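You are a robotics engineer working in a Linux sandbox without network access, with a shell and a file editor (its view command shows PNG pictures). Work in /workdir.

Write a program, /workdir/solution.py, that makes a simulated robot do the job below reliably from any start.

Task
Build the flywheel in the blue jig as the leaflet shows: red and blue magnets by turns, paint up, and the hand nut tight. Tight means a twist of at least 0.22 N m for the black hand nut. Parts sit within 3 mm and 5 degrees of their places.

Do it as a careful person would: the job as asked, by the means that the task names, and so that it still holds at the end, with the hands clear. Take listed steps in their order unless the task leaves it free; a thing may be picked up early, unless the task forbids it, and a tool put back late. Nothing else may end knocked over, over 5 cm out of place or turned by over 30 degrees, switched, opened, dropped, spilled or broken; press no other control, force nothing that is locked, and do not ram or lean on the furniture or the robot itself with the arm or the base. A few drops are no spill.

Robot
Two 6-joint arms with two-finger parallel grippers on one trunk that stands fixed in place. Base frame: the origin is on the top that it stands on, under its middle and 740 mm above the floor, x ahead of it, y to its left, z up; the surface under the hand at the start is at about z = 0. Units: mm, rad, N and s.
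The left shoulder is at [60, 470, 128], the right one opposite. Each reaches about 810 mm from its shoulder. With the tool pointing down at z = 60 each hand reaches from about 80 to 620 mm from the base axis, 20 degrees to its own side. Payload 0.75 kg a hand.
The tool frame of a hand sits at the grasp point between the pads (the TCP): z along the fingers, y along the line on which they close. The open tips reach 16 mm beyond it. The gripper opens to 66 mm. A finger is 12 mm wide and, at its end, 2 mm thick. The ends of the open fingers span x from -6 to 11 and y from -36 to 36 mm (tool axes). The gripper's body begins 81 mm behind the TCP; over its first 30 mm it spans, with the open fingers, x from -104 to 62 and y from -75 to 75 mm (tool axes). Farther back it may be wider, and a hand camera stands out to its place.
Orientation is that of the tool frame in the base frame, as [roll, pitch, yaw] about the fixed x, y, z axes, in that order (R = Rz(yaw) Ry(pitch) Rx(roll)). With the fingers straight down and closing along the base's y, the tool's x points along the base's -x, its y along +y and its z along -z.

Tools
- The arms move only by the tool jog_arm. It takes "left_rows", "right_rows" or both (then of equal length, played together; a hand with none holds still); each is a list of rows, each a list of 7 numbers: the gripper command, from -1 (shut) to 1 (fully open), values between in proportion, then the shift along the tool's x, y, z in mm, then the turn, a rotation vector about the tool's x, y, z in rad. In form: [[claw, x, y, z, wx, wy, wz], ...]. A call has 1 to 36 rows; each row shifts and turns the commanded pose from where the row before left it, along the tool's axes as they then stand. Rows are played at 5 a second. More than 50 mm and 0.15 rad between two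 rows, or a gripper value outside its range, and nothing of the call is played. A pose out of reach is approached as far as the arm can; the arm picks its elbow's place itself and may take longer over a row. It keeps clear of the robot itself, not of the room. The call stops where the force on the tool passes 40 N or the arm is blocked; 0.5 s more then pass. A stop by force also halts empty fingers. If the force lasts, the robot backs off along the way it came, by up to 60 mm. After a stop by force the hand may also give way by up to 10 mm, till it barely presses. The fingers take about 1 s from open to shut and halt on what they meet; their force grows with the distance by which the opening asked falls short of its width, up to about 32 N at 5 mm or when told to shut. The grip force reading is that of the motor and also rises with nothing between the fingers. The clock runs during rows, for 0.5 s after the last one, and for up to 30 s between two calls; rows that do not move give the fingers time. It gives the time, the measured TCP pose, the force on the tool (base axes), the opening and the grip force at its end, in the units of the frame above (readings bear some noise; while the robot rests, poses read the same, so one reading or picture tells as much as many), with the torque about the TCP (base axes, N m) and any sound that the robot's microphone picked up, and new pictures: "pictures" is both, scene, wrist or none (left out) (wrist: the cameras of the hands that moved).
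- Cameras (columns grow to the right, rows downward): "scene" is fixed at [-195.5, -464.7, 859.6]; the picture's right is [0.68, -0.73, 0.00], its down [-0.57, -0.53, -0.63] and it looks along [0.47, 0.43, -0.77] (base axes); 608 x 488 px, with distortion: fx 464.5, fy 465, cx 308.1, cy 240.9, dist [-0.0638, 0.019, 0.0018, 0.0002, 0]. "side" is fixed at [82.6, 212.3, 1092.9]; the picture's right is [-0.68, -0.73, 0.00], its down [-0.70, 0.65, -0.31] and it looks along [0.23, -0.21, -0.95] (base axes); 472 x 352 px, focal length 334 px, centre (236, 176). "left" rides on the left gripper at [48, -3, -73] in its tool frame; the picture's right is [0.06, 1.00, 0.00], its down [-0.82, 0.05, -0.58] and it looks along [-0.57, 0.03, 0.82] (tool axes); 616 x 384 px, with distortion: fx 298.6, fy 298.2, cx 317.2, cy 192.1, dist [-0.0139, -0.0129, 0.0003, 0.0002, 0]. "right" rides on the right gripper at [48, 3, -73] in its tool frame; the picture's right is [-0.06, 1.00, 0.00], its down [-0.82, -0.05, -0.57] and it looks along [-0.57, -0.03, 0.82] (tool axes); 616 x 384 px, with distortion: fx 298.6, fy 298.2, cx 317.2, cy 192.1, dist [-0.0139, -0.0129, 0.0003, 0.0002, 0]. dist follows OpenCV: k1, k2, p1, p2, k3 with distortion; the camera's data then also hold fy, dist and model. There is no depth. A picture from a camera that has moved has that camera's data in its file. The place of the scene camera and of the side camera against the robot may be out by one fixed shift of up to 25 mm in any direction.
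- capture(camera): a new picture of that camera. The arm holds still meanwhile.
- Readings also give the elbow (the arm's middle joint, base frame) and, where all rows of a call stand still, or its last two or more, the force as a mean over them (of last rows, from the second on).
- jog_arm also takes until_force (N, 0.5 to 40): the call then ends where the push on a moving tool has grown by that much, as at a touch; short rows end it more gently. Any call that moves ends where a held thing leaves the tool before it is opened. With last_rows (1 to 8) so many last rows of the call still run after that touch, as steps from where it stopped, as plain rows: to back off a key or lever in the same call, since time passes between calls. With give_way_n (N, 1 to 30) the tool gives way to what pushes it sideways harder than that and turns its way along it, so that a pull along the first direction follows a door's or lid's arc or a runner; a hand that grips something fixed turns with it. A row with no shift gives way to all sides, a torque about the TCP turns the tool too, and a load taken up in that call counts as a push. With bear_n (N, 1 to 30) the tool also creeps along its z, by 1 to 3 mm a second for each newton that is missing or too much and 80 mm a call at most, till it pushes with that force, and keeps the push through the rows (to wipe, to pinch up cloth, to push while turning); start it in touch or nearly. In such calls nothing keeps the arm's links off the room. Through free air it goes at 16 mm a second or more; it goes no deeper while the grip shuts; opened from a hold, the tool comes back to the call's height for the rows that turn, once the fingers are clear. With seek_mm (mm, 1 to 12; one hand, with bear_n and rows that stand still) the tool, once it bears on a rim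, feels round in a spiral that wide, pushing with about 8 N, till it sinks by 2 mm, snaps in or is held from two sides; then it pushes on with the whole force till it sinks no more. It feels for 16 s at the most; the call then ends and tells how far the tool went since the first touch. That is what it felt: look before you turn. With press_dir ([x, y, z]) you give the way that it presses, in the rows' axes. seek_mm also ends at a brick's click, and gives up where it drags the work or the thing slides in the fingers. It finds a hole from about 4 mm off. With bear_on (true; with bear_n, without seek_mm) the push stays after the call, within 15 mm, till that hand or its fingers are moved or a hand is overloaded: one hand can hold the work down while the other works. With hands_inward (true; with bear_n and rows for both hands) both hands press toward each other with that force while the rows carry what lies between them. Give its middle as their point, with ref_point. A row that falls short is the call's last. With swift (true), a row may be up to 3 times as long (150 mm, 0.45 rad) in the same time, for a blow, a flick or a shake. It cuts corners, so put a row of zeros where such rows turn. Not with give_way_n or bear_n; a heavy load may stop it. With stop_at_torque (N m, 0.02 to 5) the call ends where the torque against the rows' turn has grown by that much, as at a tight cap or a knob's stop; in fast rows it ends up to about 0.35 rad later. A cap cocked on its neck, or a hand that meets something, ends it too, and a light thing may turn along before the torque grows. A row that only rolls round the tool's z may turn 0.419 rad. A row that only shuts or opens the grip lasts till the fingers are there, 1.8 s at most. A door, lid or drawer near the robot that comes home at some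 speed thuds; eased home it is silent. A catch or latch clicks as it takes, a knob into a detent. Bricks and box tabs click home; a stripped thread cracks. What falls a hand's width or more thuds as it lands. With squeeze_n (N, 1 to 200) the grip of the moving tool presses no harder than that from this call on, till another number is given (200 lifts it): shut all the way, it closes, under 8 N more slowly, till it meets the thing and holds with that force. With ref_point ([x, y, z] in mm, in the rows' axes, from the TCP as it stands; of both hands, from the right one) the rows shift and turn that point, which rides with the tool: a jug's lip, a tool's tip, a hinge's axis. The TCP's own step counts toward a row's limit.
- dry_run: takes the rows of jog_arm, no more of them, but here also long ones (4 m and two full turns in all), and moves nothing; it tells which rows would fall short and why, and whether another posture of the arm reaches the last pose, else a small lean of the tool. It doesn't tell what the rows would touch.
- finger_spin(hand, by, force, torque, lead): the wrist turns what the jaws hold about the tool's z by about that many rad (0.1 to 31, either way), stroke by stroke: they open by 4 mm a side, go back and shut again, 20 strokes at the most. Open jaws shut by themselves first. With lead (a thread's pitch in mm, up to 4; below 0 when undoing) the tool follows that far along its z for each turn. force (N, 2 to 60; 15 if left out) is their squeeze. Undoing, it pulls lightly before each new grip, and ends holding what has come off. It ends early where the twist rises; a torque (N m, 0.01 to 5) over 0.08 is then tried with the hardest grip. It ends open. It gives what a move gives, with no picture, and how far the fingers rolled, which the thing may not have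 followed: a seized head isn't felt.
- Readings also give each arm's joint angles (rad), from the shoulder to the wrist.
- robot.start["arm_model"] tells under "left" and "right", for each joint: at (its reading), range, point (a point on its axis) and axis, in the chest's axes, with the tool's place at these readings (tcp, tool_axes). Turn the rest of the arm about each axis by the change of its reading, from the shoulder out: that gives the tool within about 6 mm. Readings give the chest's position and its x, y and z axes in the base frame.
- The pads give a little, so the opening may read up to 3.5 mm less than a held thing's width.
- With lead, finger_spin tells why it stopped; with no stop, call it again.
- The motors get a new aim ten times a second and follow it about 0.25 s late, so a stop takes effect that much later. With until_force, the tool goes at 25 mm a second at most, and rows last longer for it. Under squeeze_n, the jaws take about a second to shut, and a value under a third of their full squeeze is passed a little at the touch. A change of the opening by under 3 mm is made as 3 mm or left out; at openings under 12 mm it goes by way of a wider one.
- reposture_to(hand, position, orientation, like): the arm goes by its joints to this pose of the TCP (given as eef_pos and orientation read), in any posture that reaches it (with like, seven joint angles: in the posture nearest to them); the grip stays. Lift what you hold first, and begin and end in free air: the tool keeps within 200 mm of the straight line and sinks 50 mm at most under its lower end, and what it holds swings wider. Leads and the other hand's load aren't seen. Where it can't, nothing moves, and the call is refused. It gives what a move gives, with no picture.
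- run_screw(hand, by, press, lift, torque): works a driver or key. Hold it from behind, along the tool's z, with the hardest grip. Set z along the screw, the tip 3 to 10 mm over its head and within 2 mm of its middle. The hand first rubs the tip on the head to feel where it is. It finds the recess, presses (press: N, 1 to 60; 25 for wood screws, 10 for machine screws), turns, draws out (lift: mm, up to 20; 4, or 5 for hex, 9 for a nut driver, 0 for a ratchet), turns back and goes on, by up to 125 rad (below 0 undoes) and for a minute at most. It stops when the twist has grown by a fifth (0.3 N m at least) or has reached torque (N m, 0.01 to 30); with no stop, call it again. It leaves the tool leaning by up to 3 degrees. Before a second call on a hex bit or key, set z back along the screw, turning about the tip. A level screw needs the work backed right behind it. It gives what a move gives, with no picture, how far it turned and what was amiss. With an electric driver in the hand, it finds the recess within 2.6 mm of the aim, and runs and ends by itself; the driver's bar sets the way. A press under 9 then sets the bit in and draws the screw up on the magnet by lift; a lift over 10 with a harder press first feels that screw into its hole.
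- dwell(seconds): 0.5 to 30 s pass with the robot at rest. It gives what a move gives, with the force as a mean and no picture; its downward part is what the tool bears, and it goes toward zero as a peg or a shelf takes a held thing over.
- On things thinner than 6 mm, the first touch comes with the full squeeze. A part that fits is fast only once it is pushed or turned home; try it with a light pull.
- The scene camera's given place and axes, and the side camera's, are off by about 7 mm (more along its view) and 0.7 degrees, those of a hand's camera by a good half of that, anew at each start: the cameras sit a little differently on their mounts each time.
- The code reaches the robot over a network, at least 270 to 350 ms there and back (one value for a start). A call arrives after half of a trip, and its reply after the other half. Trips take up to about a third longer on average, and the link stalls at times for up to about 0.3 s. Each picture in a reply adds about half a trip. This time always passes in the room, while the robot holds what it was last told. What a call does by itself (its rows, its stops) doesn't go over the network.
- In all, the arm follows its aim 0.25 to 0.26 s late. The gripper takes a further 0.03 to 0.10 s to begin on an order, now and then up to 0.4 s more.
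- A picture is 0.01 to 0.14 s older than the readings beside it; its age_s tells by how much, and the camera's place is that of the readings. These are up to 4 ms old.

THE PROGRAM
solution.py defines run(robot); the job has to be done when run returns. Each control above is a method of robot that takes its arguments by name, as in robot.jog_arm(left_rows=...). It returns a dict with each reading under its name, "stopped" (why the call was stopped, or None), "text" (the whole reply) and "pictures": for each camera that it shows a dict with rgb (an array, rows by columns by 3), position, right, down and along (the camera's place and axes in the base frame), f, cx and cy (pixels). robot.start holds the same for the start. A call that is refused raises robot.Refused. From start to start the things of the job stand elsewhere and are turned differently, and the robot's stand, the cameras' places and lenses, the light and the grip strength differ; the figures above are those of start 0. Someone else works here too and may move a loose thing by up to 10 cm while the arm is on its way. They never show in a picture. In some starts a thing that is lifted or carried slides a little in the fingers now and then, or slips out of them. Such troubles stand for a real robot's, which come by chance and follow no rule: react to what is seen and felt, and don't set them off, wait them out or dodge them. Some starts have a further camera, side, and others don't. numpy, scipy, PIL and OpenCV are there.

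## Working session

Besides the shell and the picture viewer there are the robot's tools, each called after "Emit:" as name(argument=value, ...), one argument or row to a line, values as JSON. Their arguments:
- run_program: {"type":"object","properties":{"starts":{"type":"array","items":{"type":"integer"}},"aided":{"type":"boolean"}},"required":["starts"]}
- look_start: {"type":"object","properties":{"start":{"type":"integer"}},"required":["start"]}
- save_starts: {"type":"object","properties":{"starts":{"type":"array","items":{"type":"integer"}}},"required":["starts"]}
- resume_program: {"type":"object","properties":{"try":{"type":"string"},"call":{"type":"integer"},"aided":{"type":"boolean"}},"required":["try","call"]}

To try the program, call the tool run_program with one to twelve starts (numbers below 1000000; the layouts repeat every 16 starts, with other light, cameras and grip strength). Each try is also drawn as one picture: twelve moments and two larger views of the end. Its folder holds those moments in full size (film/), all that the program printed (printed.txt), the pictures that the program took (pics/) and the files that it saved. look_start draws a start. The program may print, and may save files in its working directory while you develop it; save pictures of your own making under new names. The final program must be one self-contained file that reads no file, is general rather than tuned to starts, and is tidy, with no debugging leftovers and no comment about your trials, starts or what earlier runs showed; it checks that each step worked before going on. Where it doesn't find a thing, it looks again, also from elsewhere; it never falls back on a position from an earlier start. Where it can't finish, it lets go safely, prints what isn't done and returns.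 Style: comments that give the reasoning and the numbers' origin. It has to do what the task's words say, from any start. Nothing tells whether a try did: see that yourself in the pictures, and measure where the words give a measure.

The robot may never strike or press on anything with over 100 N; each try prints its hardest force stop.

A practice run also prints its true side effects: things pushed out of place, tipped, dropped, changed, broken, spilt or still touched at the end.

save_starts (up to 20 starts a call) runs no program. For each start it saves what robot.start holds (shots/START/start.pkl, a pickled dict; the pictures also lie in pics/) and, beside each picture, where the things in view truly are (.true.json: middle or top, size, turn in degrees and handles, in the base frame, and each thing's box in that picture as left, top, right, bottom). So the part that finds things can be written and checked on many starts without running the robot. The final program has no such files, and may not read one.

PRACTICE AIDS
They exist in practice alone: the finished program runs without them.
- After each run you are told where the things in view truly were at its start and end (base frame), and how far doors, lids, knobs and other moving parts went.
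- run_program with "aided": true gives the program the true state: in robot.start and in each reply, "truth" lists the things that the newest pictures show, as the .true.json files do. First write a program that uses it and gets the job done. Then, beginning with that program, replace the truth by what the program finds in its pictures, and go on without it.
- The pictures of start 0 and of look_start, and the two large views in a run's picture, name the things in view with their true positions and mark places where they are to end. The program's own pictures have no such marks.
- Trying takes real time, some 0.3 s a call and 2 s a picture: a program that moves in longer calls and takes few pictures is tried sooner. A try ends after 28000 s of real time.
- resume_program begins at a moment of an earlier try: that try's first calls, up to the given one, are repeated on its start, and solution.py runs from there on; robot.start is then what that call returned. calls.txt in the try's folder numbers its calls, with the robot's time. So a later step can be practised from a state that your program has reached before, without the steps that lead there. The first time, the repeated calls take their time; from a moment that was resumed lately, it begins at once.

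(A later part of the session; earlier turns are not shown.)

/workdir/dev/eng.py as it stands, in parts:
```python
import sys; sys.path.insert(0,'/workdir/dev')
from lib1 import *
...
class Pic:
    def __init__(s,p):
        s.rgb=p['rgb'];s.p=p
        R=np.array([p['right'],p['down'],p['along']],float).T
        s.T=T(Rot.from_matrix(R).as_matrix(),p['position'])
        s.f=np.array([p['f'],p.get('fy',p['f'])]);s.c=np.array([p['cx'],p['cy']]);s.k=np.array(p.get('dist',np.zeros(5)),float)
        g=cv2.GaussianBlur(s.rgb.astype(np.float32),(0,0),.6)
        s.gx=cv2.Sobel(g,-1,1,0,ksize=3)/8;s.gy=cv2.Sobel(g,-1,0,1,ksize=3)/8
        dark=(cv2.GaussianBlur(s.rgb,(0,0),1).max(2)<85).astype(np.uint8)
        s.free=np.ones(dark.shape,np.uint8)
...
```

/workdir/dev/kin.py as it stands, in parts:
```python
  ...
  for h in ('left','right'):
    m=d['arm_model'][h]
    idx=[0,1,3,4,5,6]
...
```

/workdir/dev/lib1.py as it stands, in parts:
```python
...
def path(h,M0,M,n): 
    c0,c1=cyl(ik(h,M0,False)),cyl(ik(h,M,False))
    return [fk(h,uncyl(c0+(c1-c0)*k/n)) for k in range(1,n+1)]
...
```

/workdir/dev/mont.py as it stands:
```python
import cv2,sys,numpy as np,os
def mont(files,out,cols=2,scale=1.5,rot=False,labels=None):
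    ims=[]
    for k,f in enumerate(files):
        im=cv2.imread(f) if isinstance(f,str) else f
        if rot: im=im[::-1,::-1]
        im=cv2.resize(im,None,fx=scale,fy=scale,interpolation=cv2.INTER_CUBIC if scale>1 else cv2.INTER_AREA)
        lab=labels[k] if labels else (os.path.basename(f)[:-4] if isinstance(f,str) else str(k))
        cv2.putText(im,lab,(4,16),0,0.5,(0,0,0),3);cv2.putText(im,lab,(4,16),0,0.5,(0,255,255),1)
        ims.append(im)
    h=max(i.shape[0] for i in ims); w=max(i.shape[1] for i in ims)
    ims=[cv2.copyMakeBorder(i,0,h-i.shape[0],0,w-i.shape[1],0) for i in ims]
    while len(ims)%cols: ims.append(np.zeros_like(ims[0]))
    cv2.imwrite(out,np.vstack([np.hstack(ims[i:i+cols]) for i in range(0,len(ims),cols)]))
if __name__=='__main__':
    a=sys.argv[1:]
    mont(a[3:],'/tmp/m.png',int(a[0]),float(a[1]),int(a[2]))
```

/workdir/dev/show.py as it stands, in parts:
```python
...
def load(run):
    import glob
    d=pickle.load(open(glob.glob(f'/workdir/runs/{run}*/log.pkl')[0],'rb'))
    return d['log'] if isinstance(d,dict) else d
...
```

View /tmp/m.png

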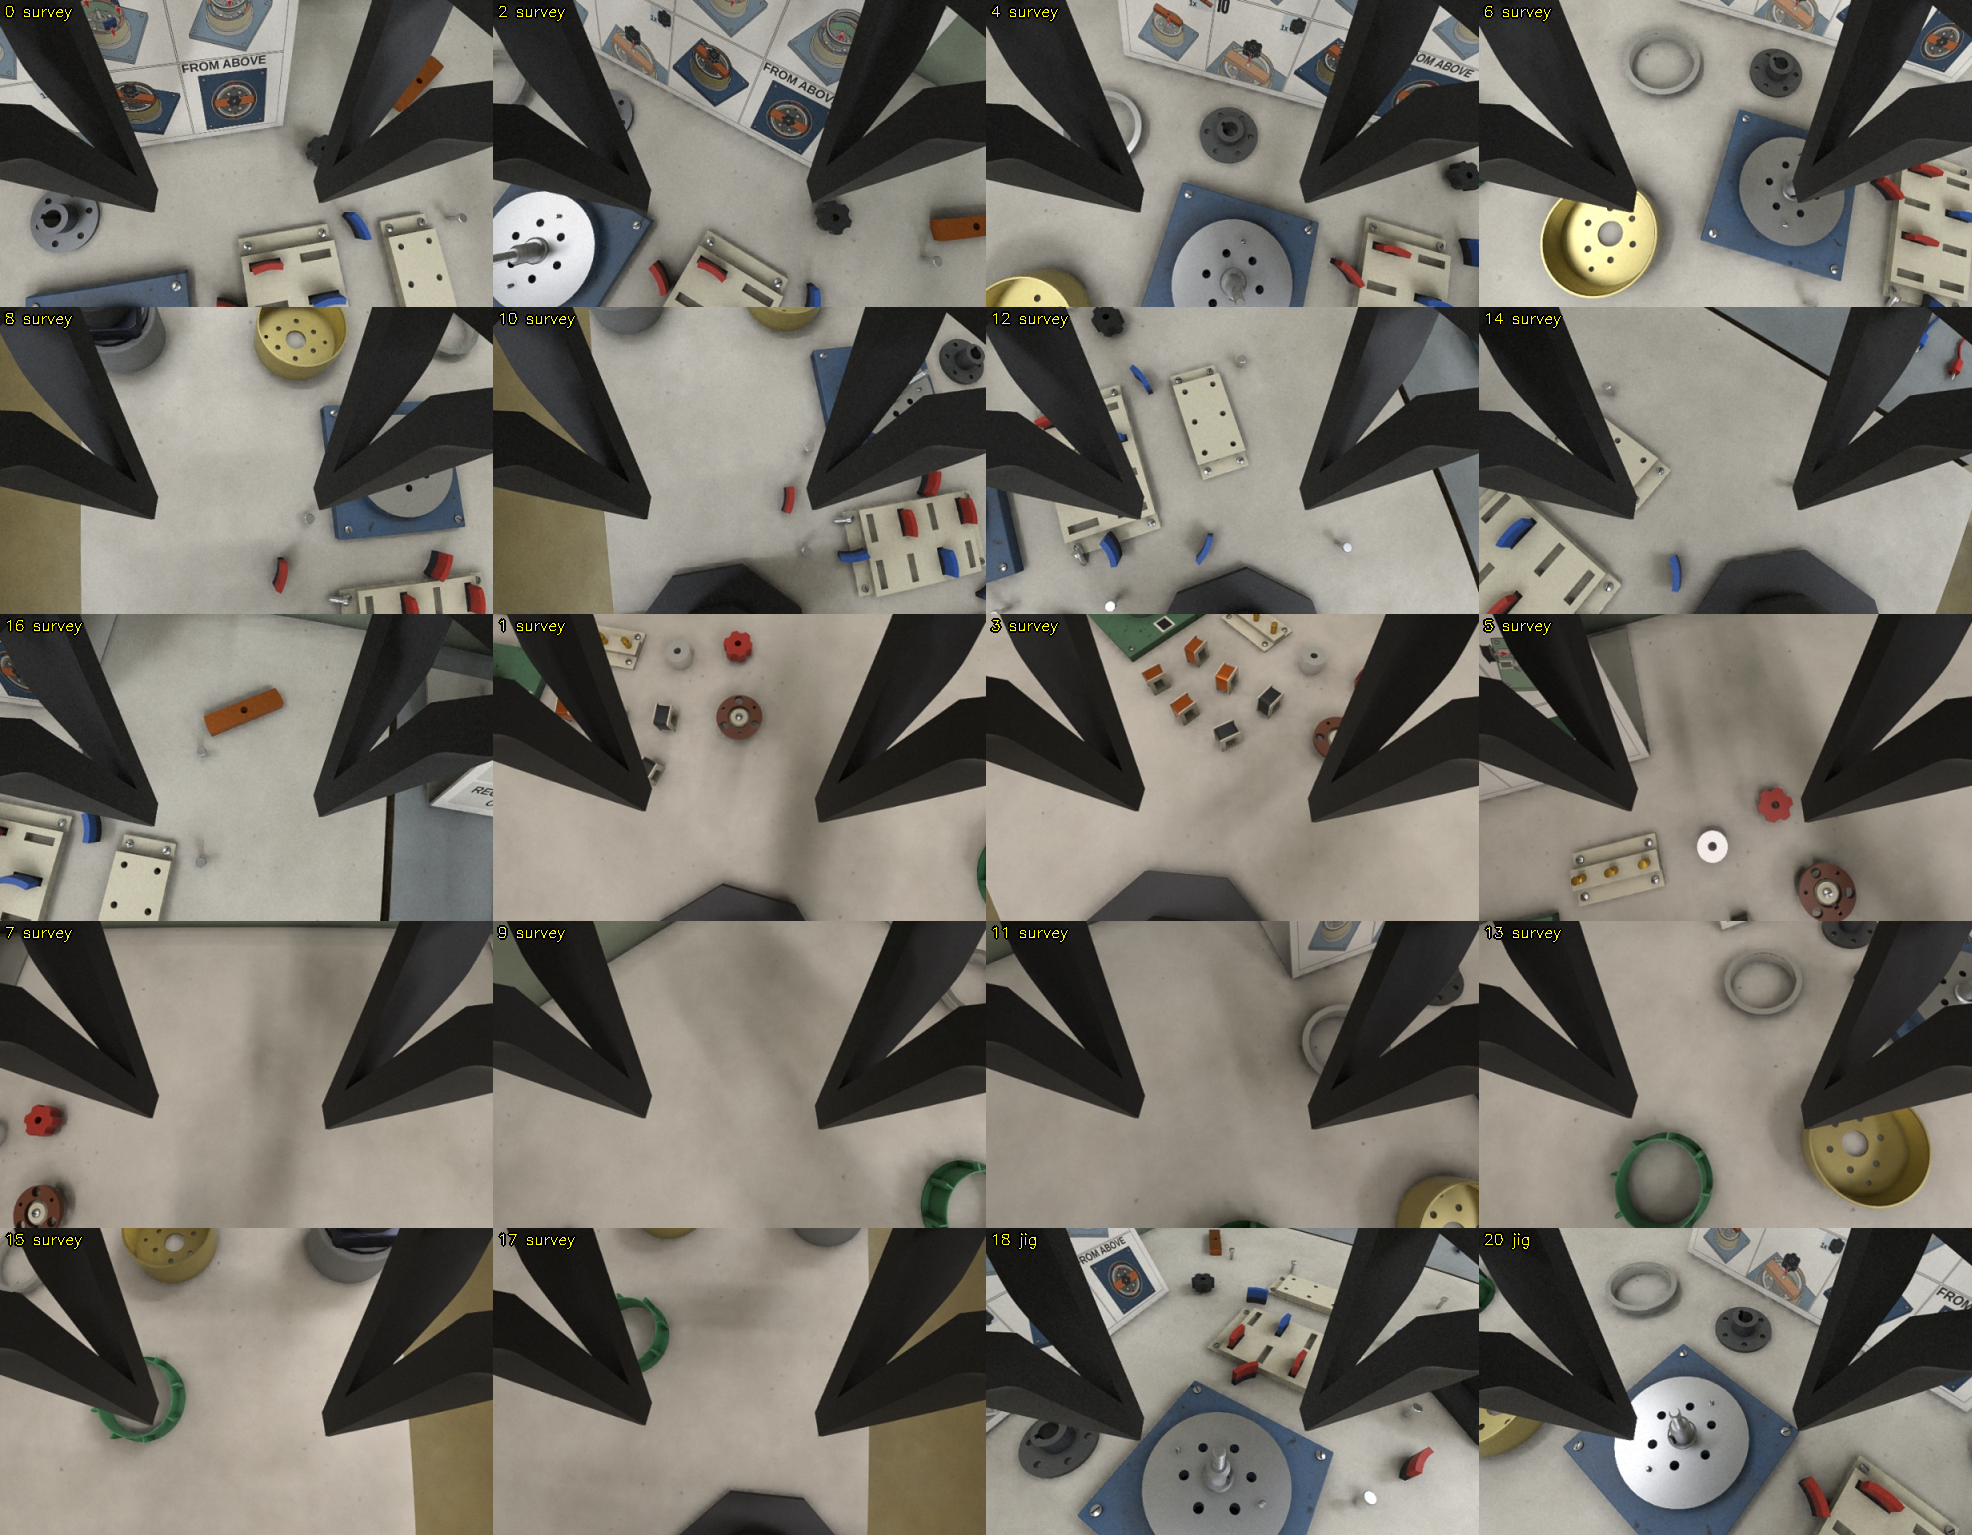

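```bash
mkdir -p /workdir/src; cd /workdir/src
cat > a_geometry.py <<'E'
"""Builds the flywheel in the blue jig.

The arms are soft and their readings are degrees off, while the parts fit with
under half a millimetre of play. So everything is measured with the hand
cameras, by fitting edge models of the parts, and the same fits calibrate the
arms as the work goes on. Each part is found, looked at, gripped, measured in
the fingers, set in, and checked in its seat before the next is begun.

Units are mm and rad. A pose is a 4 x 4 matrix; most functions take stacks.
"""
from functools import cached_property

import cv2
import numpy as np
from scipy.spatial.transform import Rotation

DEG = np.pi / 180
UP = np.array([0., 0., 1.])


# ---------------------------------------------------------------- geometry

def rot(axis, angle):
    """Turn about the x (0), y (1) or z (2) axis."""
    angle = np.asarray(angle, float)
    M = np.tile(np.eye(4), angle.shape + (1, 1))
    i, j = (axis + 1) % 3, (axis + 2) % 3
    M[..., i, i] = M[..., j, j] = np.cos(angle)
    M[..., j, i] = np.sin(angle)
    M[..., i, j] = -M[..., j, i]
    return M


def shift(x=0., y=0., z=0.):
    p = np.stack(np.broadcast_arrays(x, y, z), -1)
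    M = np.tile(np.eye(4), p.shape[:-1] + (1, 1))
    M[..., :3, 3] = p
    return M


def inverse(M):
    out = M.copy()
    out[..., :3, :3] = M[..., :3, :3].swapaxes(-1, -2)
    out[..., :3, 3:] = -out[..., :3, :3] @ M[..., :3, 3:]
    return out


def apply(M, points):
    """Points (3 or n x 3) carried by a pose or by each of a stack of poses."""
    points = np.asarray(points, float)
    if points.ndim == 1:
        return M[..., :3, :3] @ points + M[..., :3, 3]
    return points @ M[..., :3, :3].swapaxes(-1, -2) + M[..., None, :3, 3]


def norm(v):
    return np.linalg.norm(v, axis=-1)


def unit(v):
    return v / (norm(v)[..., None] + 1e-12)


def nudged(M, d, about=(0, 0, 0)):
    """M shifted by d[:3] and turned by d[3:], in outer axes, about its own point `about`."""
    out = np.eye(4)
    out[:3, :3] = Rotation.from_rotvec(d[3:]).as_matrix() @ M[:3, :3]
    out[:3, 3] = apply(M, about) + d[:3] - out[:3, :3] @ about
    return out


def difference(A, B, about=(0, 0, 0)):
    """The nudge that takes A to B."""
    turn = Rotation.from_matrix(B[..., :3, :3] @ A[..., :3, :3].swapaxes(-1, -2))
    return np.concatenate([apply(B, about) - apply(A, about), turn.as_rotvec()], -1)


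def tilt(M):
    return np.arccos(np.clip(M[..., 2, 2], -1, 1))


def heading(M):
    """Turn about the vertical of a pose that is roughly upright."""
    return np.arctan2(M[..., 1, 0] - M[..., 0, 1], M[..., 0, 0] + M[..., 1, 1])


def wrapped(angle, period=2 * np.pi):
    return (angle + period / 2) % period - period / 2


def spread(across, along, lean, turn):
    """Standard deviations of a pose: across and along z (mm), lean and turn about z (degrees)."""
    return np.array([across, across, along, lean * DEG, lean * DEG, turn * DEG], float)


def grid(*axes):
    return np.stack(np.meshgrid(*axes, indexing="ij"), -1).reshape(-1, len(axes))


def downward(yaw, pitch):
    """Tool turned fingers down; with yaw 0 its camera looks ahead, and pitch lifts the tips ahead."""
    return rot(2, yaw) @ rot(1, np.pi - np.asarray(pitch))


# -------------------------------------------------------------- kinematics
# Link lengths and joint ranges are those of robot.start["arm_model"].

SIDE = {"left": 1, "right": -1}
SHOULDER = {hand: np.array([60., 470. * side, 128.]) for hand, side in SIDE.items()}
AXES = (2, 1, 1, 2, 1, 2)
LINKS = shift(*np.array([[0, 0, 0], [0, 0, 0], [59.55, 0, 300], [0, 0, 200], [0, 0, 100], [0, 0, 200]]).T)
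UPPER_ARM, ELBOW_OFFSET = np.hypot(59.55, 300), np.arctan2(59.55, 300)
FOREARM, HAND_LENGTH = 300., 200.
# The wrist's pitch is kept positive and off its singularity, so that there is one posture per pose.
JOINT_LOW = np.array([-3.054, -1.815, ELBOW_OFFSET + .1, -1.9, .15, -3.054])
JOINT_HIGH = np.array([3.054, 1.222, 3.107, 1.9, 2.199, 3.054])


def joint_frames(hand, q):
    """The frame of each joint, from the shoulder out. The last is the tool's."""
    M, frames = shift(*SHOULDER[hand]), []
    for j in range(6):
        M = M @ LINKS[j] @ rot(AXES[j], q[..., j])
        frames.append(M)
    return np.stack(frames, -3)


def forward(hand, q):
    return joint_frames(hand, q)[..., 5, :, :]


def two_links(r, z):
    """Shoulder and elbow angles, elbow up, for a wrist r out and z up from the shoulder."""
    bend = np.arccos(np.clip((r * r + z * z - UPPER_ARM ** 2 - FOREARM ** 2) / (2 * UPPER_ARM * FOREARM), -1, 1))
    lead = np.arctan2(FOREARM * np.sin(bend), UPPER_ARM + FOREARM * np.cos(bend))
    return np.arctan2(r, z) - lead - ELBOW_OFFSET, bend + ELBOW_OFFSET


def solve_joints(hand, M):
    wrist = M[..., :3, 3] - HAND_LENGTH * M[..., :3, 2] - SHOULDER[hand]
    q1 = np.arctan2(wrist[..., 1], wrist[..., 0])
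    q2, q3 = two_links(norm(wrist[..., :2]), wrist[..., 2])
    W = rot(1, -q2 - q3) @ rot(2, -q1) @ M
    return np.stack([q1, q2, q3, np.arctan2(W[..., 1, 2], W[..., 0, 2]), tilt(W),
                     np.arctan2(W[..., 2, 1], -W[..., 2, 0])], -1)


def joint_margin(q):
    """How far the joints are from their limits; negative where the pose is out of reach."""
    return np.minimum(q - JOINT_LOW, JOINT_HIGH - q).min(-1)


def to_polar(q):
    """Joints as wrist bearing, radius and height plus three hand angles. Moves that are
    straight in these keep the hand upright and in reach, and never wind the wrist."""
    upper, fore = q[..., 1] + ELBOW_OFFSET, q[..., 1] + q[..., 2]
    return np.stack([q[..., 0], UPPER_ARM * np.sin(upper) + FOREARM * np.sin(fore),
                     UPPER_ARM * np.cos(upper) + FOREARM * np.cos(fore),
                     q[..., 3], fore + q[..., 4], q[..., 5]], -1)


def from_polar(c):
    q2, q3 = two_links(c[..., 1], c[..., 2])
    return np.stack([c[..., 0], q2, q3, c[..., 3], c[..., 4] - q2 - q3, c[..., 5]], -1)


# Rough masses (kg) of such an arm's links, each with its joint and its middle in that joint's frame.
MASSES = ((1, (30, 0, 206), .8), (2, (0, 0, 105), .32), (3, (0, 0, 50), .41),
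          (4, (0, 0, 40), .11), (5, (-15, 0, -115), .75))


def joint_axes(frames):
    return np.stack([frames[..., j, :3, AXES[j]] for j in range(6)], -2)


def weight_torques(hand, q):
    """What the arm's own weight puts on each joint, in N m. Sag and friction grow with it."""
    frames = joint_frames(hand, q)
    axes, torques = joint_axes(frames), np.zeros(q.shape)
    for link, middle, mass in MASSES:
        lever = apply(frames[..., link, :, :], middle)[..., None, :] - frames[..., :3, 3]
        turning = lever[..., 0] * axes[..., 1] - lever[..., 1] * axes[..., 0]
        torques += 9.81e-3 * mass * turning * (np.arange(6) <= link)
    return torques
E
cat > b_shapes.py <<'E'


# ------------------------------------------------------------------ shapes
# All sizes were measured by fitting these models to close-ups from several sides.
# A part's origin is the middle of its underside, as it sits in the flywheel.

ANY_RADIUS = (0, 0, -1e4, 1e4)


def tube(r0, r1, z0, z1, x=0., y=0., cuts=()):
    """A solid is up to six planes (normal, offset) and a ring (middle, inner and outer radius)."""
    return [(0, 0, -1, -z0), (0, 0, 1, z1), *cuts], (x, y, r0 or -1e4, r1)


def block(x0, x1, y0, y1, z0, z1, place=np.eye(4)):
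    normals = np.vstack([-np.eye(3), np.eye(3)]) @ place[:3, :3].T
    return np.c_[normals, np.array([-x0, -y0, -z0, x1, y1, z1]) + normals @ place[:3, 3]], ANY_RADIUS


def arc(r, z, x=0., y=0., span=(0, 2 * np.pi), step=3.):
    """Edges are rows of a point and the edge's direction there."""
    n = max(3, round(r * (span[1] - span[0]) / step))
    a = span[0] + (span[1] - span[0]) * (np.arange(n) + .5) / n
    return np.c_[x + r * np.cos(a), y + r * np.sin(a), np.full(n, z), -np.sin(a), np.cos(a), np.zeros(n)]


def line(a, b, step=3.):
    a, b = np.array(a, float), np.array(b, float)
    n = max(2, round(norm(b - a) / step))
    return np.c_[a + np.outer((np.arange(n) + .5) / n, b - a), np.tile(unit(b - a), (n, 1))]


def rectangle(x0, x1, y0, y1, z, step=4.):
    corners = [(x0, y0, z), (x1, y0, z), (x1, y1, z), (x0, y1, z)]
    return np.vstack([line(corners[i - 1], corners[i], step) for i in range(4)])


def carried(M, edges):
    return np.c_[apply(M, edges[:, :3]), edges[:, 3:] @ M[:3, :3].T]


def repeated(edges, n, first=0.):
    return np.vstack([carried(rot(2, first + 2 * np.pi * k / n), edges) for k in range(n)])


class Shape:
    """Solids (for hiding and for collisions), sharp edges, barrels (r, z0, z1) whose outline
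    depends on the eye, and spots of known colour on the surface."""

    def __init__(self, solids, edges=(), barrels=(), spots=None):
        self.planes = np.tile([0, 0, 1, 1e4], (len(solids), 6, 1))
        for planes, (given, _) in zip(self.planes, solids):
            planes[:len(given)] = np.array(given) / norm(np.array(given)[:, :3])[:, None]
        self.rings = np.array([ring for _, ring in solids], float)
        self.edges = np.vstack([np.zeros((0, 6)), *edges])
        self.barrels, self.spots = barrels, {c: np.array(p, float)[:, :3] for c, p in (spots or {}).items()}
        points = self.edges[:, :3] if len(self.edges) else np.zeros((1, 3))
        self.middle = (points.min(0) + points.max(0)) / 2
        self.radius = norm(points - self.middle).max() if len(self.edges) else np.inf

    def outline(self, eye):
        edges = [self.edges]
        for r, z0, z1 in self.barrels:
            half = np.arccos(min(r / (norm(eye[:2]) + 1e-9), 1))
            if half > .3:
                side = line((r, 0, z0), (r, 0, z1), max(1.2, r / 12))
                edges += [carried(rot(2, np.arctan2(eye[1], eye[0]) + a), side) for a in (-half, half)]
        return np.vstack(edges)

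    def distance(self, points):
        """Lower bound on the distance to the shape; negative inside it."""
        flat = points.reshape(-1, 3)
        best = np.full(len(flat), np.inf)
        for planes, (x, y, r0, r1) in zip(self.planes, self.rings):
            d = (planes[:, :3] @ flat.T - planes[:, 3:]).max(0)
            r = np.hypot(flat[:, 0] - x, flat[:, 1] - y)
            best = np.minimum(best, np.maximum(d, np.maximum(r - r1, r0 - r)))
        return best.reshape(points.shape[:-1])

    def hides(self, points, eye, skin=.12):
        """Whether the shape, less a skin so that it spares its own edges, lies between point and eye."""
        rays = eye - points
        room = self.planes[..., 3:] - skin - self.planes[..., :3] @ points.T
        rate = self.planes[..., :3] @ rays.T + 1e-9
        t = room / rate
        enter = np.maximum(np.where(rate < 0, t, 0).max(1), 0)
        leave = np.minimum(np.where(rate > 0, t, 1).min(1), 1)
        start = points[:, :2] - self.rings[:, None, :2]
        a, b, c = (rays[:, :2] ** 2).sum(-1) + 1e-9, (start * rays[:, :2]).sum(-1), (start ** 2).sum(-1)
        first, last, least = (np.sqrt(abs(a * t * t + 2 * b * t + c))
                              for t in (enter, leave, np.clip(-b / a, enter, leave)))
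        return ((enter < leave) & (least < self.rings[:, 3:] - skin)
                & (np.maximum(first, last) > self.rings[:, 2:3] + skin)).any(0)


def rivet_holes(r, z):
    return repeated(arc(r, z, 27, step=1.8), 6, 30 * DEG)


DISC_TOP, SHAFT_TOP, STUD_TOP = 36., 63., 91.
JIG = Shape(
    [block(-79.7, 79.7, -79.7, 79.7, 0, 20), tube(0, 59, 0, DISC_TOP), tube(0, 12.8, 0, 39),
     tube(0, 8.5, 0, SHAFT_TOP - 2), tube(0, 4, 0, STUD_TOP), block(-11.2, 0, -2, 2, 0, 57)],
    [rectangle(-79.7, 79.7, -79.7, 79.7, 20, 6), arc(59, DISC_TOP, step=4), rivet_holes(3.9, DISC_TOP)],
    spots={"blue": np.vstack([rectangle(-72, 72, -72, 72, 20, 24), repeated(line((50, 50, 20), (62, 62, 20), 6), 4)])})
KEY_SPOTS = np.array([[-11.2, 0, z] for z in (44, 47, 50, 53)], float)

CUP = Shape(
    [tube(52.2, 55.5, 0, 32), tube(53.6, 55, 0, 34), tube(13.4, 55.5, 0, 4)],
    [arc(55.3, 33.3, step=5), arc(55.3, .5, step=6), arc(13.4, 4), rivet_holes(3.4, 4),
     repeated(arc(2.45, 4, 39.2, step=1), 2)],
    [(55.5, 3, 31)], {"brass": np.vstack([arc(20, 4, step=12), arc(46, 4, step=20), arc(55.5, 17, step=20)])})

HUB = Shape(
    [tube(8.83, 36, 0, 5), tube(8.83, 15.45, 0, 24)],
    [arc(36, 5, step=4), arc(36, 0, step=5), rivet_holes(3.43, 5), arc(15.45, 24),
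     arc(8.83, 24, span=(-2.85, 2.85), step=2), line((-8.8, 2.4, 24), (-11.7, 2.4, 24), .7),
     line((-8.8, -2.4, 24), (-11.7, -2.4, 24), .7), line((-11.7, -2.2, 24), (-11.7, 2.2, 24), .7)],
    [(15.45, 8, 23)], {"grey": np.vstack([arc(33, 5, step=14), arc(13.5, 24, step=10)])})

RIVET = Shape(
    [tube(0, 5.5, 17, 21.3), tube(0, 4.8, 17, 22), tube(0, 3, 2.5, 17), tube(0, 1.8, 0, 17)],
    [arc(4.8, 22, step=1.3), arc(5.5, 17, step=1.5), arc(1.8, 0, step=2)],
    [(5.5, 17.3, 21), (3, 3, 17)])

RIB = np.vstack([line((51.5, s, 3), (51.5, s, 21), 4) for s in (-2, 2)]
                + [line((45.5, s, 22), (51.5, s, 22), 1.6) for s in (-2, 2)] + [line((51.5, -1.6, 23), (51.5, 1.6, 23))])
CAGE = Shape(
    [tube(42.6, 44.6, 0, 26), tube(42.6, 51.5, 0, 1.5)]
    + [block(43, 51.5, -2, 2, 0, 22, rot(2, (22.5 + 45 * k) * DEG)) for k in range(8)],
    [arc(51.5, .7, step=5), arc(44.6, 25.5, step=5), arc(42.6, 0, step=5), repeated(RIB, 8, 22.5 * DEG)],
    spots={"green": np.vstack([arc(42.6, 13, step=16), arc(43.6, 26, step=16), repeated(arc(44.6, 13, span=(-.2, .2)), 8),
                               repeated(line((47, 0, 22), (50, 0, 22)), 8, 22.5 * DEG)])})

# A magnet is an arc of the ring that the eight make; its origin is the arc's middle and x points outward.
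POCKET_RADIUS, MAGNET_ANGLE = 48.4, 18.55 * DEG


def magnet_shape(colour):
    a, x = MAGNET_ANGLE, -POCKET_RADIUS
    inner, outer = POCKET_RADIUS - 3, POCKET_RADIUS + 3
    edges = [arc(r, z, x, span=(-a, a), step=2.5) for r in (inner, outer) for z in (0, 11, 24)]
    spots = {colour: [arc(POCKET_RADIUS, 24, x, span=(-.9 * a, .9 * a), step=4)], "black": []}
    for name, z in ((colour, 20), (colour, 15), ("black", 7), ("black", 3)):
        spots[name] += [arc(r, z, x, span=(-.9 * a, .9 * a), step=6) for r in (inner, outer)]
    spots["black"].append(arc(POCKET_RADIUS, 0, x, span=(-.9 * a, .9 * a), step=4))
    for end in (-a, a):
        face = [line((inner, 0, z), (outer, 0, z), 2) for z in (0, 11, 24)]
        face += [line((r, 0, 0), (r, 0, 24), 2.5) for r in (inner, outer)]
        edges.append(carried(shift(x) @ rot(2, end), np.vstack(face)))
    ends = [(-np.sin(a), s * np.cos(a), 0, POCKET_RADIUS * np.sin(a)) for s in (-1, 1)]
    return Shape([tube(inner, outer, 0, 24, x, cuts=ends)], edges, spots={c: np.vstack(p) for c, p in spots.items()})


LINER = Shape(
    [tube(40, 42, 0, 15), tube(40.4, 47.5, 14.5, 16)],
    [arc(47.5, 15.6, step=4), arc(40.4, 16, step=4), arc(40, 0, step=5), arc(41.6, 0, step=5)], [(42, 3, 13)])

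BAR_END = np.arcsin(12 / 50.5)
BAR = Shape(
    [tube(4.4, 50.5, 0, 12, cuts=[(0, -1, 0, 12), (0, 1, 0, 12)])],
    [arc(4.4, z, step=1.5) for z in (0, 12)]
    + [repeated(np.vstack([line((-49, 12, z), (49, 12, z), 4), arc(50.5, z, span=(-BAR_END, BAR_END), step=2)]), 2)
       for z in (0, 12)],
    spots={"orange": np.vstack([rectangle(-45, 45, -8, 8, z, 12) for z in (0, 12)] + [rectangle(-49, 49, -12, 12, 6, 12)])})

# The nut's knob is a disc with six lobes, the first along x, over a brass boss.
NUT_RADIUS = 18.3
NUT = Shape(
    [tube(4.3, 15, 8, 22), tube(4, 8.5, 0, 9)]
    + [block(10, NUT_RADIUS - .3, -4, 4, 8, 22, rot(2, 60 * k * DEG)) for k in range(6)],
    [arc(4.3, 22, step=2), arc(8.5, 0)]
    + [repeated(arc(NUT_RADIUS, z, span=(-13 * DEG, 13 * DEG), step=1.8), 6) for z in (8, 22)]
    + [repeated(arc(6.55, z, 21.55, span=(130 * DEG, 230 * DEG), step=2), 6, 30 * DEG) for z in (8, 22)],
    spots={"black": np.vstack([arc(8, 22, step=8), arc(13, 22, step=8), arc(13, 8, step=8),
                               repeated(line((NUT_RADIUS, 0, 11), (NUT_RADIUS, 0, 19), 4), 6)])})


def rack_shape(half_x, half_y, top, openings, hollows):
    """A tray with a flange at each end that is screwed down in its corners."""
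    ends = half_x + 14
    shape = Shape([block(-half_x, half_x, -half_y, half_y, 0, top), block(-ends, ends, -half_y, half_y, 0, FLANGE_TOP)],
                  [rectangle(-half_x, half_x, -half_y, half_y, top, 6), rectangle(-ends, ends, -half_y, half_y, FLANGE_TOP, 8),
                   *openings])
    shape.screws = np.c_[grid([7 - ends, ends - 7], [9 - half_y, half_y - 9]), np.full(4, FLANGE_TOP + 1)]
    shape.hollows, shape.top = hollows, top
    return shape


FLANGE_TOP = 5.
SLOTS, SOCKETS = grid([-63, -21, 21, 63], [-28, 28]), grid([-40, 0, 40], [-18, 18])
MAGNET_RACK = rack_shape(75.5, 52, 15, [rectangle(x - 4.5, x + 4.5, y - 17.2, y + 17.2, 15, 5) for x, y in SLOTS], SLOTS)
RIVET_RACK = rack_shape(52, 30, 15, [arc(3.5, 15, x, y, step=1.8) for x, y in SOCKETS], SOCKETS)

# Fingers, in the tool frame: where the pads end, and how the faces slope back from there.
TIP, PAD_NEAR, PAD_FAR, TIP_THICKNESS = 14.1, 8.74, -1.26, 1.63
NEAR_SLOPE, FAR_SLOPE, OUTER_SLOPE, INNER_SLOPE = .197, .36, .457, .1
PAD_MIDDLE = (PAD_NEAR + PAD_FAR) / 2
FULL_OPENING = 66.


def finger_point(opening, side, near, outer, back):
    x = PAD_NEAR + NEAR_SLOPE * back if near else PAD_FAR - FAR_SLOPE * back
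    y = TIP_THICKNESS + OUTER_SLOPE * back if outer else INNER_SLOPE * back
    return x, side * (opening / 2 - .12 + y), TIP - back


def finger_shape(opening):
    solids, edges, y = [], [], opening / 2 - .12
    for s in (-1, 1):
        solids.append(([(0, 0, 1, TIP), (0, 0, -1, 66), (1, 0, NEAR_SLOPE, PAD_NEAR + NEAR_SLOPE * TIP),
                        (-1, 0, FAR_SLOPE, FAR_SLOPE * TIP - PAD_FAR), (0, -s, -INNER_SLOPE, -y - INNER_SLOPE * TIP),
                        (0, s, OUTER_SLOPE, y + TIP_THICKNESS + OUTER_SLOPE * TIP)], ANY_RADIUS))
        solids.append(block(-40, 27.5, *sorted((s * (y + 5), s * (y + 60))), -66, -36))  # the finger's root
        edges += [line(finger_point(opening, s, 0, 0, 0), finger_point(opening, s, 1, 0, 0), 1),
                  line(finger_point(opening, s, 0, 0, 0), finger_point(opening, s, 0, 0, 45), 2),
                  line(finger_point(opening, s, 1, 1, 0), finger_point(opening, s, 1, 1, 35), 2)]
    return Shape(solids, edges)
E
cat > c_vision.py <<'E'


# ------------------------------------------------------------------ vision

DIRECTIONS = 8
# Hue (degrees: middle, half width), least saturation, and brightness (least, most) relative to the table.
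COLOURS = {"red": (0, 11, .5, .15, 9), "orange": (22, 11, .6, .2, 9), "brass": (47, 14, .35, .2, 9),
           "green": (140, 30, .3, .12, 9), "blue": (218, 22, .33, .14, 9),
           "black": (0, 360, -1, -1, .33), "grey": (0, 360, -1, .08, .72)}


def sample(image, uv):
    """The image's values at pixel positions of any shape, interpolated; 0 outside it."""
    flat = uv.reshape(-1, 2).astype(np.float32)
    rows = np.vstack([flat, np.zeros((256 - len(flat) % 256, 2), np.float32)]).reshape(-1, 256, 2)
    values = cv2.remap(image, rows, None, cv2.INTER_LINEAR).reshape(rows.shape[0] * 256, -1)
    return values[:len(flat)].reshape(uv.shape[:-1] + image.shape[2:])


def step_up(value, at, width):
    return np.clip((value - at) / width + .5, 0, 1)


class Picture:
    """One picture with its lens, and what is worked out from it. `pose` is the camera's, and
    `free` marks the pixels that the fingers don't cover."""

    def __init__(self, data):
        self.rgb = data["rgb"]
        self.focal = np.array([data["f"], data.get("fy", data["f"])], float)
        self.centre = np.array([data["cx"], data["cy"]], float)
        self.lens = np.array(data.get("dist", np.zeros(5)), float)
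        self.pose = shift(*data["position"])
        self.pose[:3, :3] = Rotation.from_matrix(np.array([data["right"], data["down"], data["along"]]).T).as_matrix()
        self.free = np.ones(self.rgb.shape[:2], np.uint8)
        self.maps = {}

    def forget(self):
        """Drops what can be worked out again, to save memory."""
        self.maps = {}
        for name in ("gradients", "edge_maps", "hsv"):
            self.__dict__.pop(name, None)

    def pixels(self, points):
        """Where points given in the camera's frame show."""
        x = points[..., :2] / np.maximum(points[..., 2:], 1)
        r2, k = np.minimum((x * x).sum(-1, keepdims=True), 2.5), self.lens
        x = x * (1 + k[0] * r2 + k[1] * r2 * r2) + 2 * x[..., :1] * x[..., 1:] * k[[2, 3]] + (r2 + 2 * x * x) * k[[3, 2]]
        return x * self.focal + self.centre

    def project(self, points):
        return self.pixels(apply(inverse(self.pose), points))

    def rays(self, uv):
        """Lines of sight in the camera's frame, scaled to depth 1."""
        x = ((np.asarray(uv, float) - self.centre) / self.focal).reshape(-1, 1, 2)
        x = cv2.undistortPoints(x, np.eye(3), self.lens).reshape(np.shape(uv))
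        return np.concatenate([x, np.ones(x.shape[:-1] + (1,))], -1)

    def ground(self, uv, z):
        """Where the lines of sight through these pixels meet the height z."""
        rays = self.rays(uv) @ self.pose[:3, :3].T
        return self.pose[:3, 3] + rays * (z - self.pose[2, 3]) / np.minimum(rays[..., 2:], -1e-3)

    def inside(self, uv, border=3):
        return ((uv > border) & (uv < np.array(self.rgb.shape[1::-1]) - 1 - border)).all(-1)

    def sees(self, points):
        uv = self.project(points)
        return self.inside(uv) & (sample(self.free, uv) > 0)

    def cover(self, corners, mask=None, grow=2):
        """Clears the mask (by default `free`) over the convex body with these corners, given in the camera's frame."""
        corners = corners[corners[:, 2] > 8]
        if len(corners) > 2:
            hull = cv2.convexHull(np.clip(self.pixels(corners), -5e3, 5e3).round().astype(np.int32))
            cv2.fillConvexPoly(self.free if mask is None else mask, hull, 0)
            cv2.polylines(self.free if mask is None else mask, [hull], True, 0, 2 * grow + 1)

    @cached_property
    def gradients(self):
        """Colour gradients (x, y) at a fine and a coarse scale. Shadows and stains are as steep
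        at both, true edges only at the fine one."""
        image = self.rgb.astype(np.float32)
        blurred = [cv2.GaussianBlur(image, (0, 0), sigma) for sigma in (.6, 2.5)]
        return [[cv2.Sobel(b, -1, dx, 1 - dx, scale=1 / 8) for dx in (1, 0)] for b in blurred]

    @cached_property
    def faintest(self):
        """The gradient that counts as half an edge: a little over the grain of this camera."""
        grain = np.median(abs(self.gradients[0][0][::4, ::4] - self.gradients[1][0][::4, ::4]))
        return max(.7, 2.2 * grain)

    @cached_property
    def edge_maps(self):
        """For each direction of the normal, how surely (0 to 255) a sharp edge runs within a pixel."""
        strengths = []
        x, y = np.meshgrid(np.arange(-3., 4), np.arange(-3., 4))
        mean = np.full((1, 3), 1 / 3)
        for a in np.arange(DIRECTIONS) * np.pi / DIRECTIONS:
            c, s = np.cos(a), np.sin(a)
            along = np.exp(-(x * c + y * s) ** 2 / .4 - (y * c - x * s) ** 2 / 4).astype(np.float32)
            fine, coarse = (cv2.addWeighted(gx, c, gy, s, 0) for gx, gy in self.gradients)
            fine = cv2.filter2D(fine, -1, along / along.sum())
            strengths.append([cv2.sqrt(cv2.transform(g * g, mean)) for g in (fine, coarse)])
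        strongest = np.max([fine for fine, _ in strengths], 0) + 1e-3
        maps = []
        for fine, coarse in strengths:
            sharp = np.maximum(fine - coarse, 0) ** 2
            aligned = np.square(np.square(np.square(fine / strongest)))
            sure = 255 * aligned * sharp / (sharp + self.faintest ** 2)
            maps.append(cv2.GaussianBlur(cv2.dilate(sure, np.ones((3, 3))) * .6 + sure * .4, (0, 0), .6).astype(np.uint8))
        return np.array(maps)

    @cached_property
    def hsv(self):
        """Hue, saturation and brightness, with the table (the common pale colour) taken as white."""
        some = self.rgb[::6, ::6][self.free[::6, ::6] > 0].astype(np.float32)
        level = some.max(1)
        pale = some[(some.min(1) > .7 * level) & (level >= np.median(level))]
        white = np.median(pale, 0) if len(pale) > 30 else np.full(3, 170)
        return cv2.cvtColor(cv2.blur(self.rgb, (3, 3)).astype(np.float32) / white.astype(np.float32), cv2.COLOR_RGB2HSV)

    def colour(self, name):
        """How surely (0 to 255) each pixel has that colour."""
        if name not in self.maps:
            middle, half, least, darkest, brightest = COLOURS[name]
            hue, saturation, value = cv2.split(self.hsv)
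            sure = (step_up(-abs(wrapped(hue - middle, 360)), -half, 8) * step_up(saturation, least, .15)
                    * step_up(value, darkest, .08) * step_up(-value, -brightest, .15))
            if least < 0:  # the neutral tones; the colour of very dark pixels is mostly grain
                sure *= step_up(-saturation * value, -.13, .08)
            self.maps[name] = (255 * sure).astype(np.uint8)
        return self.maps[name]


class Sighting:
    """A rigid group of shapes in one picture.

    `camera` is the camera's pose in the frame in which poses are given (the table's, or the tool's
    for a held part). `members` are (shape, pose in the group) and `screens` (shape, pose) are things
    that may hide them. For a held part the fingers are among the screens, as some of it is in front."""

    def __init__(self, picture, camera, members, screens=(), held=False):
        self.picture, self.to_camera, self.eye = picture, inverse(camera), camera[:3, 3]
        self.members = [(members, np.eye(4))] if isinstance(members, Shape) else members
        self.screens, self.held = screens, held
        self.middle = apply(self.members[0][1], self.members[0][0].middle)

    def unhidden(self, pose, points):
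        """Which of these points of the group show."""
        world = apply(pose, points)
        shown = np.ones(len(points), bool)
        for shape, place in [(s, pose @ p) for s, p in self.members] + list(self.screens):
            back = inverse(place)
            shown &= ~shape.hides(apply(back, world), apply(back, self.eye))
        return shown

    def edges(self, pose):
        eye = apply(inverse(pose), self.eye)
        edges = np.vstack([carried(p, s.outline(apply(inverse(p), eye))) for s, p in self.members])
        end_on = abs((unit(eye - edges[:, :3]) * edges[:, 3:]).sum(1)) > .97
        return edges[self.unhidden(pose, edges[:, :3]) & ~end_on]

    def spots(self, pose):
        found = []
        for shape, place in self.members:
            for colour, points in shape.spots.items():
                points = apply(place, points)
                found.append((colour, points[self.unhidden(pose, points)]))
        return found

    def drawn(self, pose, edges):
        """Pixel positions and normals of edges."""
        M = self.to_camera @ pose
        uv = self.picture.pixels(apply(M, edges[:, :3]))
        along = unit(self.picture.pixels(apply(M, edges[:, :3] + .1 * edges[:, 3:])) - uv)
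        return uv, along[:, ::-1] * (-1, 1)

    def usable(self, uv):
        return self.picture.inside(uv) & (self.held | (sample(self.picture.free, uv) > 0))

    def slide(self, pose, reach):
        """Slides the group's image by up to `reach` mm. Returns the best likeness (0 to 1) and the pose for it."""
        picture, M = self.picture, self.to_camera @ pose
        middle = apply(M, self.middle)
        r = int(np.clip(reach * picture.focal[0] / max(middle[2], 30), 1, 90))
        stride = 1 + r // 24
        uv, normals = self.drawn(pose, self.edges(pose))
        bins = np.round(np.arctan2(normals[:, 1], normals[:, 0]) * DIRECTIONS / np.pi).astype(int) % DIRECTIONS
        edge_terms = [(picture.edge_maps[k], uv[bins == k]) for k in range(DIRECTIONS)]
        colour_terms = [(picture.colour(c), picture.pixels(apply(M, p))) for c, p in self.spots(pose)]
        likeness = self.mean_of(edge_terms, r, stride)
        if colour_terms:
            likeness = likeness * (.25 + .75 * self.mean_of(colour_terms, r, stride))
        row, column = np.unravel_index(likeness.argmax(), likeness.shape)
        ray = picture.rays(picture.pixels(middle) + stride * np.array([column, row]) - r)
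        # A held part keeps its distance from the camera, a resting one its height.
        level = UP if self.held else self.to_camera[:3, 2]
        move = ray * (middle @ level) / (ray @ level + 1e-9) - middle
        return likeness.max(), shift(*self.to_camera[:3, :3].T @ move) @ pose

    def mean_of(self, terms, r, stride):
        """For each shift, the mean of the maps under their points. A point that can't be seen counts
        as a little against, so that a mere corner that happens to fit doesn't win."""
        height, width = self.picture.free.shape
        steps = np.arange(-r, r + 1, stride)
        total, seen, count = np.zeros((2, len(steps), len(steps))), 0, 0
        total, seen = total
        for image, uv in terms:
            count += len(uv)
            if len(uv):
                u, v = (np.clip(uv[:, i], -999, 1999).round().astype(int)[:, None] + steps for i in (0, 1))
                ok = ((v >= 2) & (v < height - 2))[:, :, None] & ((u >= 2) & (u < width - 2))[:, None, :]
                index = np.clip(v, 0, height - 1)[:, :, None] * width + np.clip(u, 0, width - 1)[:, None, :]
                if not self.held:
                    ok &= self.picture.free.take(index) > 0
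                total += (image.take(index) * ok).sum(0) / 255
                seen += ok.sum(0)
        return total / (.75 * seen + .25 * count + 1)

    def search(self, poses, reach, keep=1):
        """The likeliest of the poses, each slid into place, as (likeness, pose), best first.
        The look of a thing changes as it slides, so the better ones are drawn anew and slid again."""
        found = sorted((self.slide(pose, reach) for pose in poses), key=lambda f: -f[0])
        if reach > 4:
            found = sorted((self.slide(pose, 3) for _, pose in found[:max(keep, 8)]), key=lambda f: -f[0])
        return found[:keep]

    def match(self, uv, normals, tolerance):
        """For each model point, the way along its normal to the likeliest edge, and its weight (0 to 1)."""
        steps = np.arange(-1, 1.01, 1 / round(5 * max(tolerance, 1))) * 2.5 * max(tolerance, 1)
        at = uv[:, None] + normals[:, None] * steps[:, None]
        along = normals[:, None, ::-1] * (-1.2, 1.2)

        def slope(gradient, points):
            return sample(gradient[0], points) * normals[:, None, :1] + sample(gradient[1], points) * normals[:, None, 1:]

        fine = norm(sum(slope(self.picture.gradients[0], at + k * along) for k in (-1, 0, 1))) / 3 ** 1.5
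        coarse = norm(slope(self.picture.gradients[1], at)) / 3 ** .5
        before, peak, after = fine[:, :-2], fine[:, 1:-1], fine[:, 2:]
        between = np.clip(.5 * (before - after) / np.minimum(before - 2 * peak + after, -1e-6), -1, 1)
        offsets = steps[1:-1] + between * (steps[1] - steps[0])
        sharp = np.maximum(peak - coarse[:, 1:-1], 0) ** 2
        weights = ((peak >= before) & (peak > after)) * np.exp(-.5 * (offsets / tolerance) ** 2)
        weights *= sharp / (sharp + (1.5 * self.picture.faintest) ** 2)
        best = np.arange(len(uv)), weights.argmax(1)
        return offsets[best], weights[best]

    def refine(self, pose, sigma, prior=None, tolerances=(2.5, 2, 1.5, 1.2, 1, .8, .8)):
        """Fits the edges, starting at `pose`, while `sigma` holds the group near `prior`."""
        prior = pose if prior is None else prior
        fit, edges = Fit(pose), None
        for i, tolerance in enumerate(tolerances):
            if i % 3 == 0:
                edges = self.edges(pose)
                shown = len(edges)
                edges = edges[self.usable(self.drawn(pose, edges)[0])]
            if len(edges) < 8:
                return Fit(pose)
            uv, normals = self.drawn(pose, edges)
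            offsets, weights = self.match(uv, normals, tolerance)
            points = apply(pose, edges[:, :3])
            moved = self.picture.pixels(apply(self.to_camera, points + .01 * np.eye(3)[:, None]))
            by_shift = ((moved - uv) * normals).sum(-1).T / .01
            J = np.c_[by_shift, np.cross(points - apply(pose, self.middle), by_shift)]
            # Neighbouring points share their errors, so each counts as good to no better than the tolerance.
            weighted = J.T * weights / tolerance ** 2
            information, pull = weighted @ J, weighted @ offsets
            step = np.linalg.solve(information + np.diag(sigma ** -2.),
                                   pull + difference(pose, prior, self.middle) / sigma ** 2)
            pose = nudged(pose, step, self.middle)
            fit = Fit(pose, weights.mean(), len(edges) / shown, information, pull - information @ step)
        return fit


class Fit:
    """A fitted pose; the share of the edges in view that were found (`support`), and the share of the
    edges that were in view (`seen`). `information` and `pull` keep what the picture alone says."""

    def __init__(self, pose, support=0., seen=0., information=None, pull=None):
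        self.pose, self.support, self.seen = pose, support, seen
        self.information, self.pull = information, pull
E
cat > ../dev/core.py <<'E'
import glob,sys,pickle,time
sys.path.insert(0,'/workdir/dev')
for _f in sorted(glob.glob('/workdir/src/[a-z]_*.py')): exec(compile(open(_f).read(),_f,'exec'))
from mont import mont
np.set_printoptions(precision=2,suppress=True,linewidth=190)
RUNS={s:glob.glob(f'/workdir/runs/00[67]_start{s}/log.pkl')[0] for s in range(16)}
def load(run):
    d=pickle.load(open(RUNS[run] if isinstance(run,int) else glob.glob(f'/workdir/runs/{run}*/log.pkl')[0],'rb'))
    return d if isinstance(d,dict) else dict(log=d)
def overlay(items,scale=3,crop=True,pad=10,gamma=1):
    """items: (sighting, pose[, colour])"""
    pic=items[0][0].picture;im=cv2.resize((255*(pic.rgb[...,::-1]/255.)**gamma).astype(np.uint8),None,fx=scale,fy=scale,interpolation=cv2.INTER_CUBIC);U=[]
    for it in items:
        s,pose=it[:2];uv=s.drawn(pose,s.edges(pose))[0];U.append((uv+.5)*scale-.5)
        for u,ok in zip(U[-1],s.usable(uv)):
            if abs(u).max()<1e4 and ok: cv2.circle(im,(int(round(u[0])),int(round(u[1]))),1,it[2] if len(it)>2 else (0,0,255),-1)
    if crop and sum(map(len,U)):
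        U=np.vstack(U);x0,y0=np.maximum(U.min(0)-pad*scale,0).astype(int);x1,y1=np.maximum(U.max(0)+pad*scale,0).astype(int)
        if im[y0:y1,x0:x1].size: im=im[y0:y1,x0:x1]
    return np.ascontiguousarray(im[::-1,::-1])
def tiles(ims,out='/tmp/m.png',cols=6,size=300,labels=None):
    mont([cv2.resize(i,None,fx=size/max(i.shape[:2]),fy=size/max(i.shape[:2]),interpolation=cv2.INTER_AREA) for i in ims],out,cols,1,labels=labels)
E
cd ../dev; python3 - <<'E'
from core import *
d=load(2);e=d['log'][20];p=Picture(e['pictures']['right'])
for n in ('gradients','faintest','edge_maps','hsv'):
    t=time.process_time();getattr(p,n);print(n,time.process_time()-t)
t=time.process_time();p.colour('blue');print(time.process_time()-t,p.faintest)
s=Sighting(p,p.pose,JIG)
t=time.process_time();f=s.search([shift(330,-200)@rot(2,a*DEG) for a in range(-90,90,4)],30);print(time.process_time()-t,f[0][0])
t=time.process_time();F=s.refine(f[0][1],spread(20,10,4,5));print(time.process_time()-t,F.support,F.seen,difference(np.eye(4),F.pose))
mont([overlay([(s,F.pose)],1,False),cv2.cvtColor(p.edge_maps.max(0)[::-1,::-1],8)]+[cv2.cvtColor(p.colour(c)[::-1,::-1].copy(),8) for c in('blue','red','brass','grey','black','orange')],'/tmp/m.png',3,1)
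E
```

```text
gradients 0.010262922000000008
faintest 0.0011864310000000433
edge_maps 0.049605518000000015
hsv 0.0035905949999999187
0.003839144000000072 1.8533657
0.17079060700000004 0.3740010279852908
0.011670114000000065 0.8713386095670724 0.9403508771929825 [ 316.66 -180.61   -7.14    0.03   -0.01    0.01]
```

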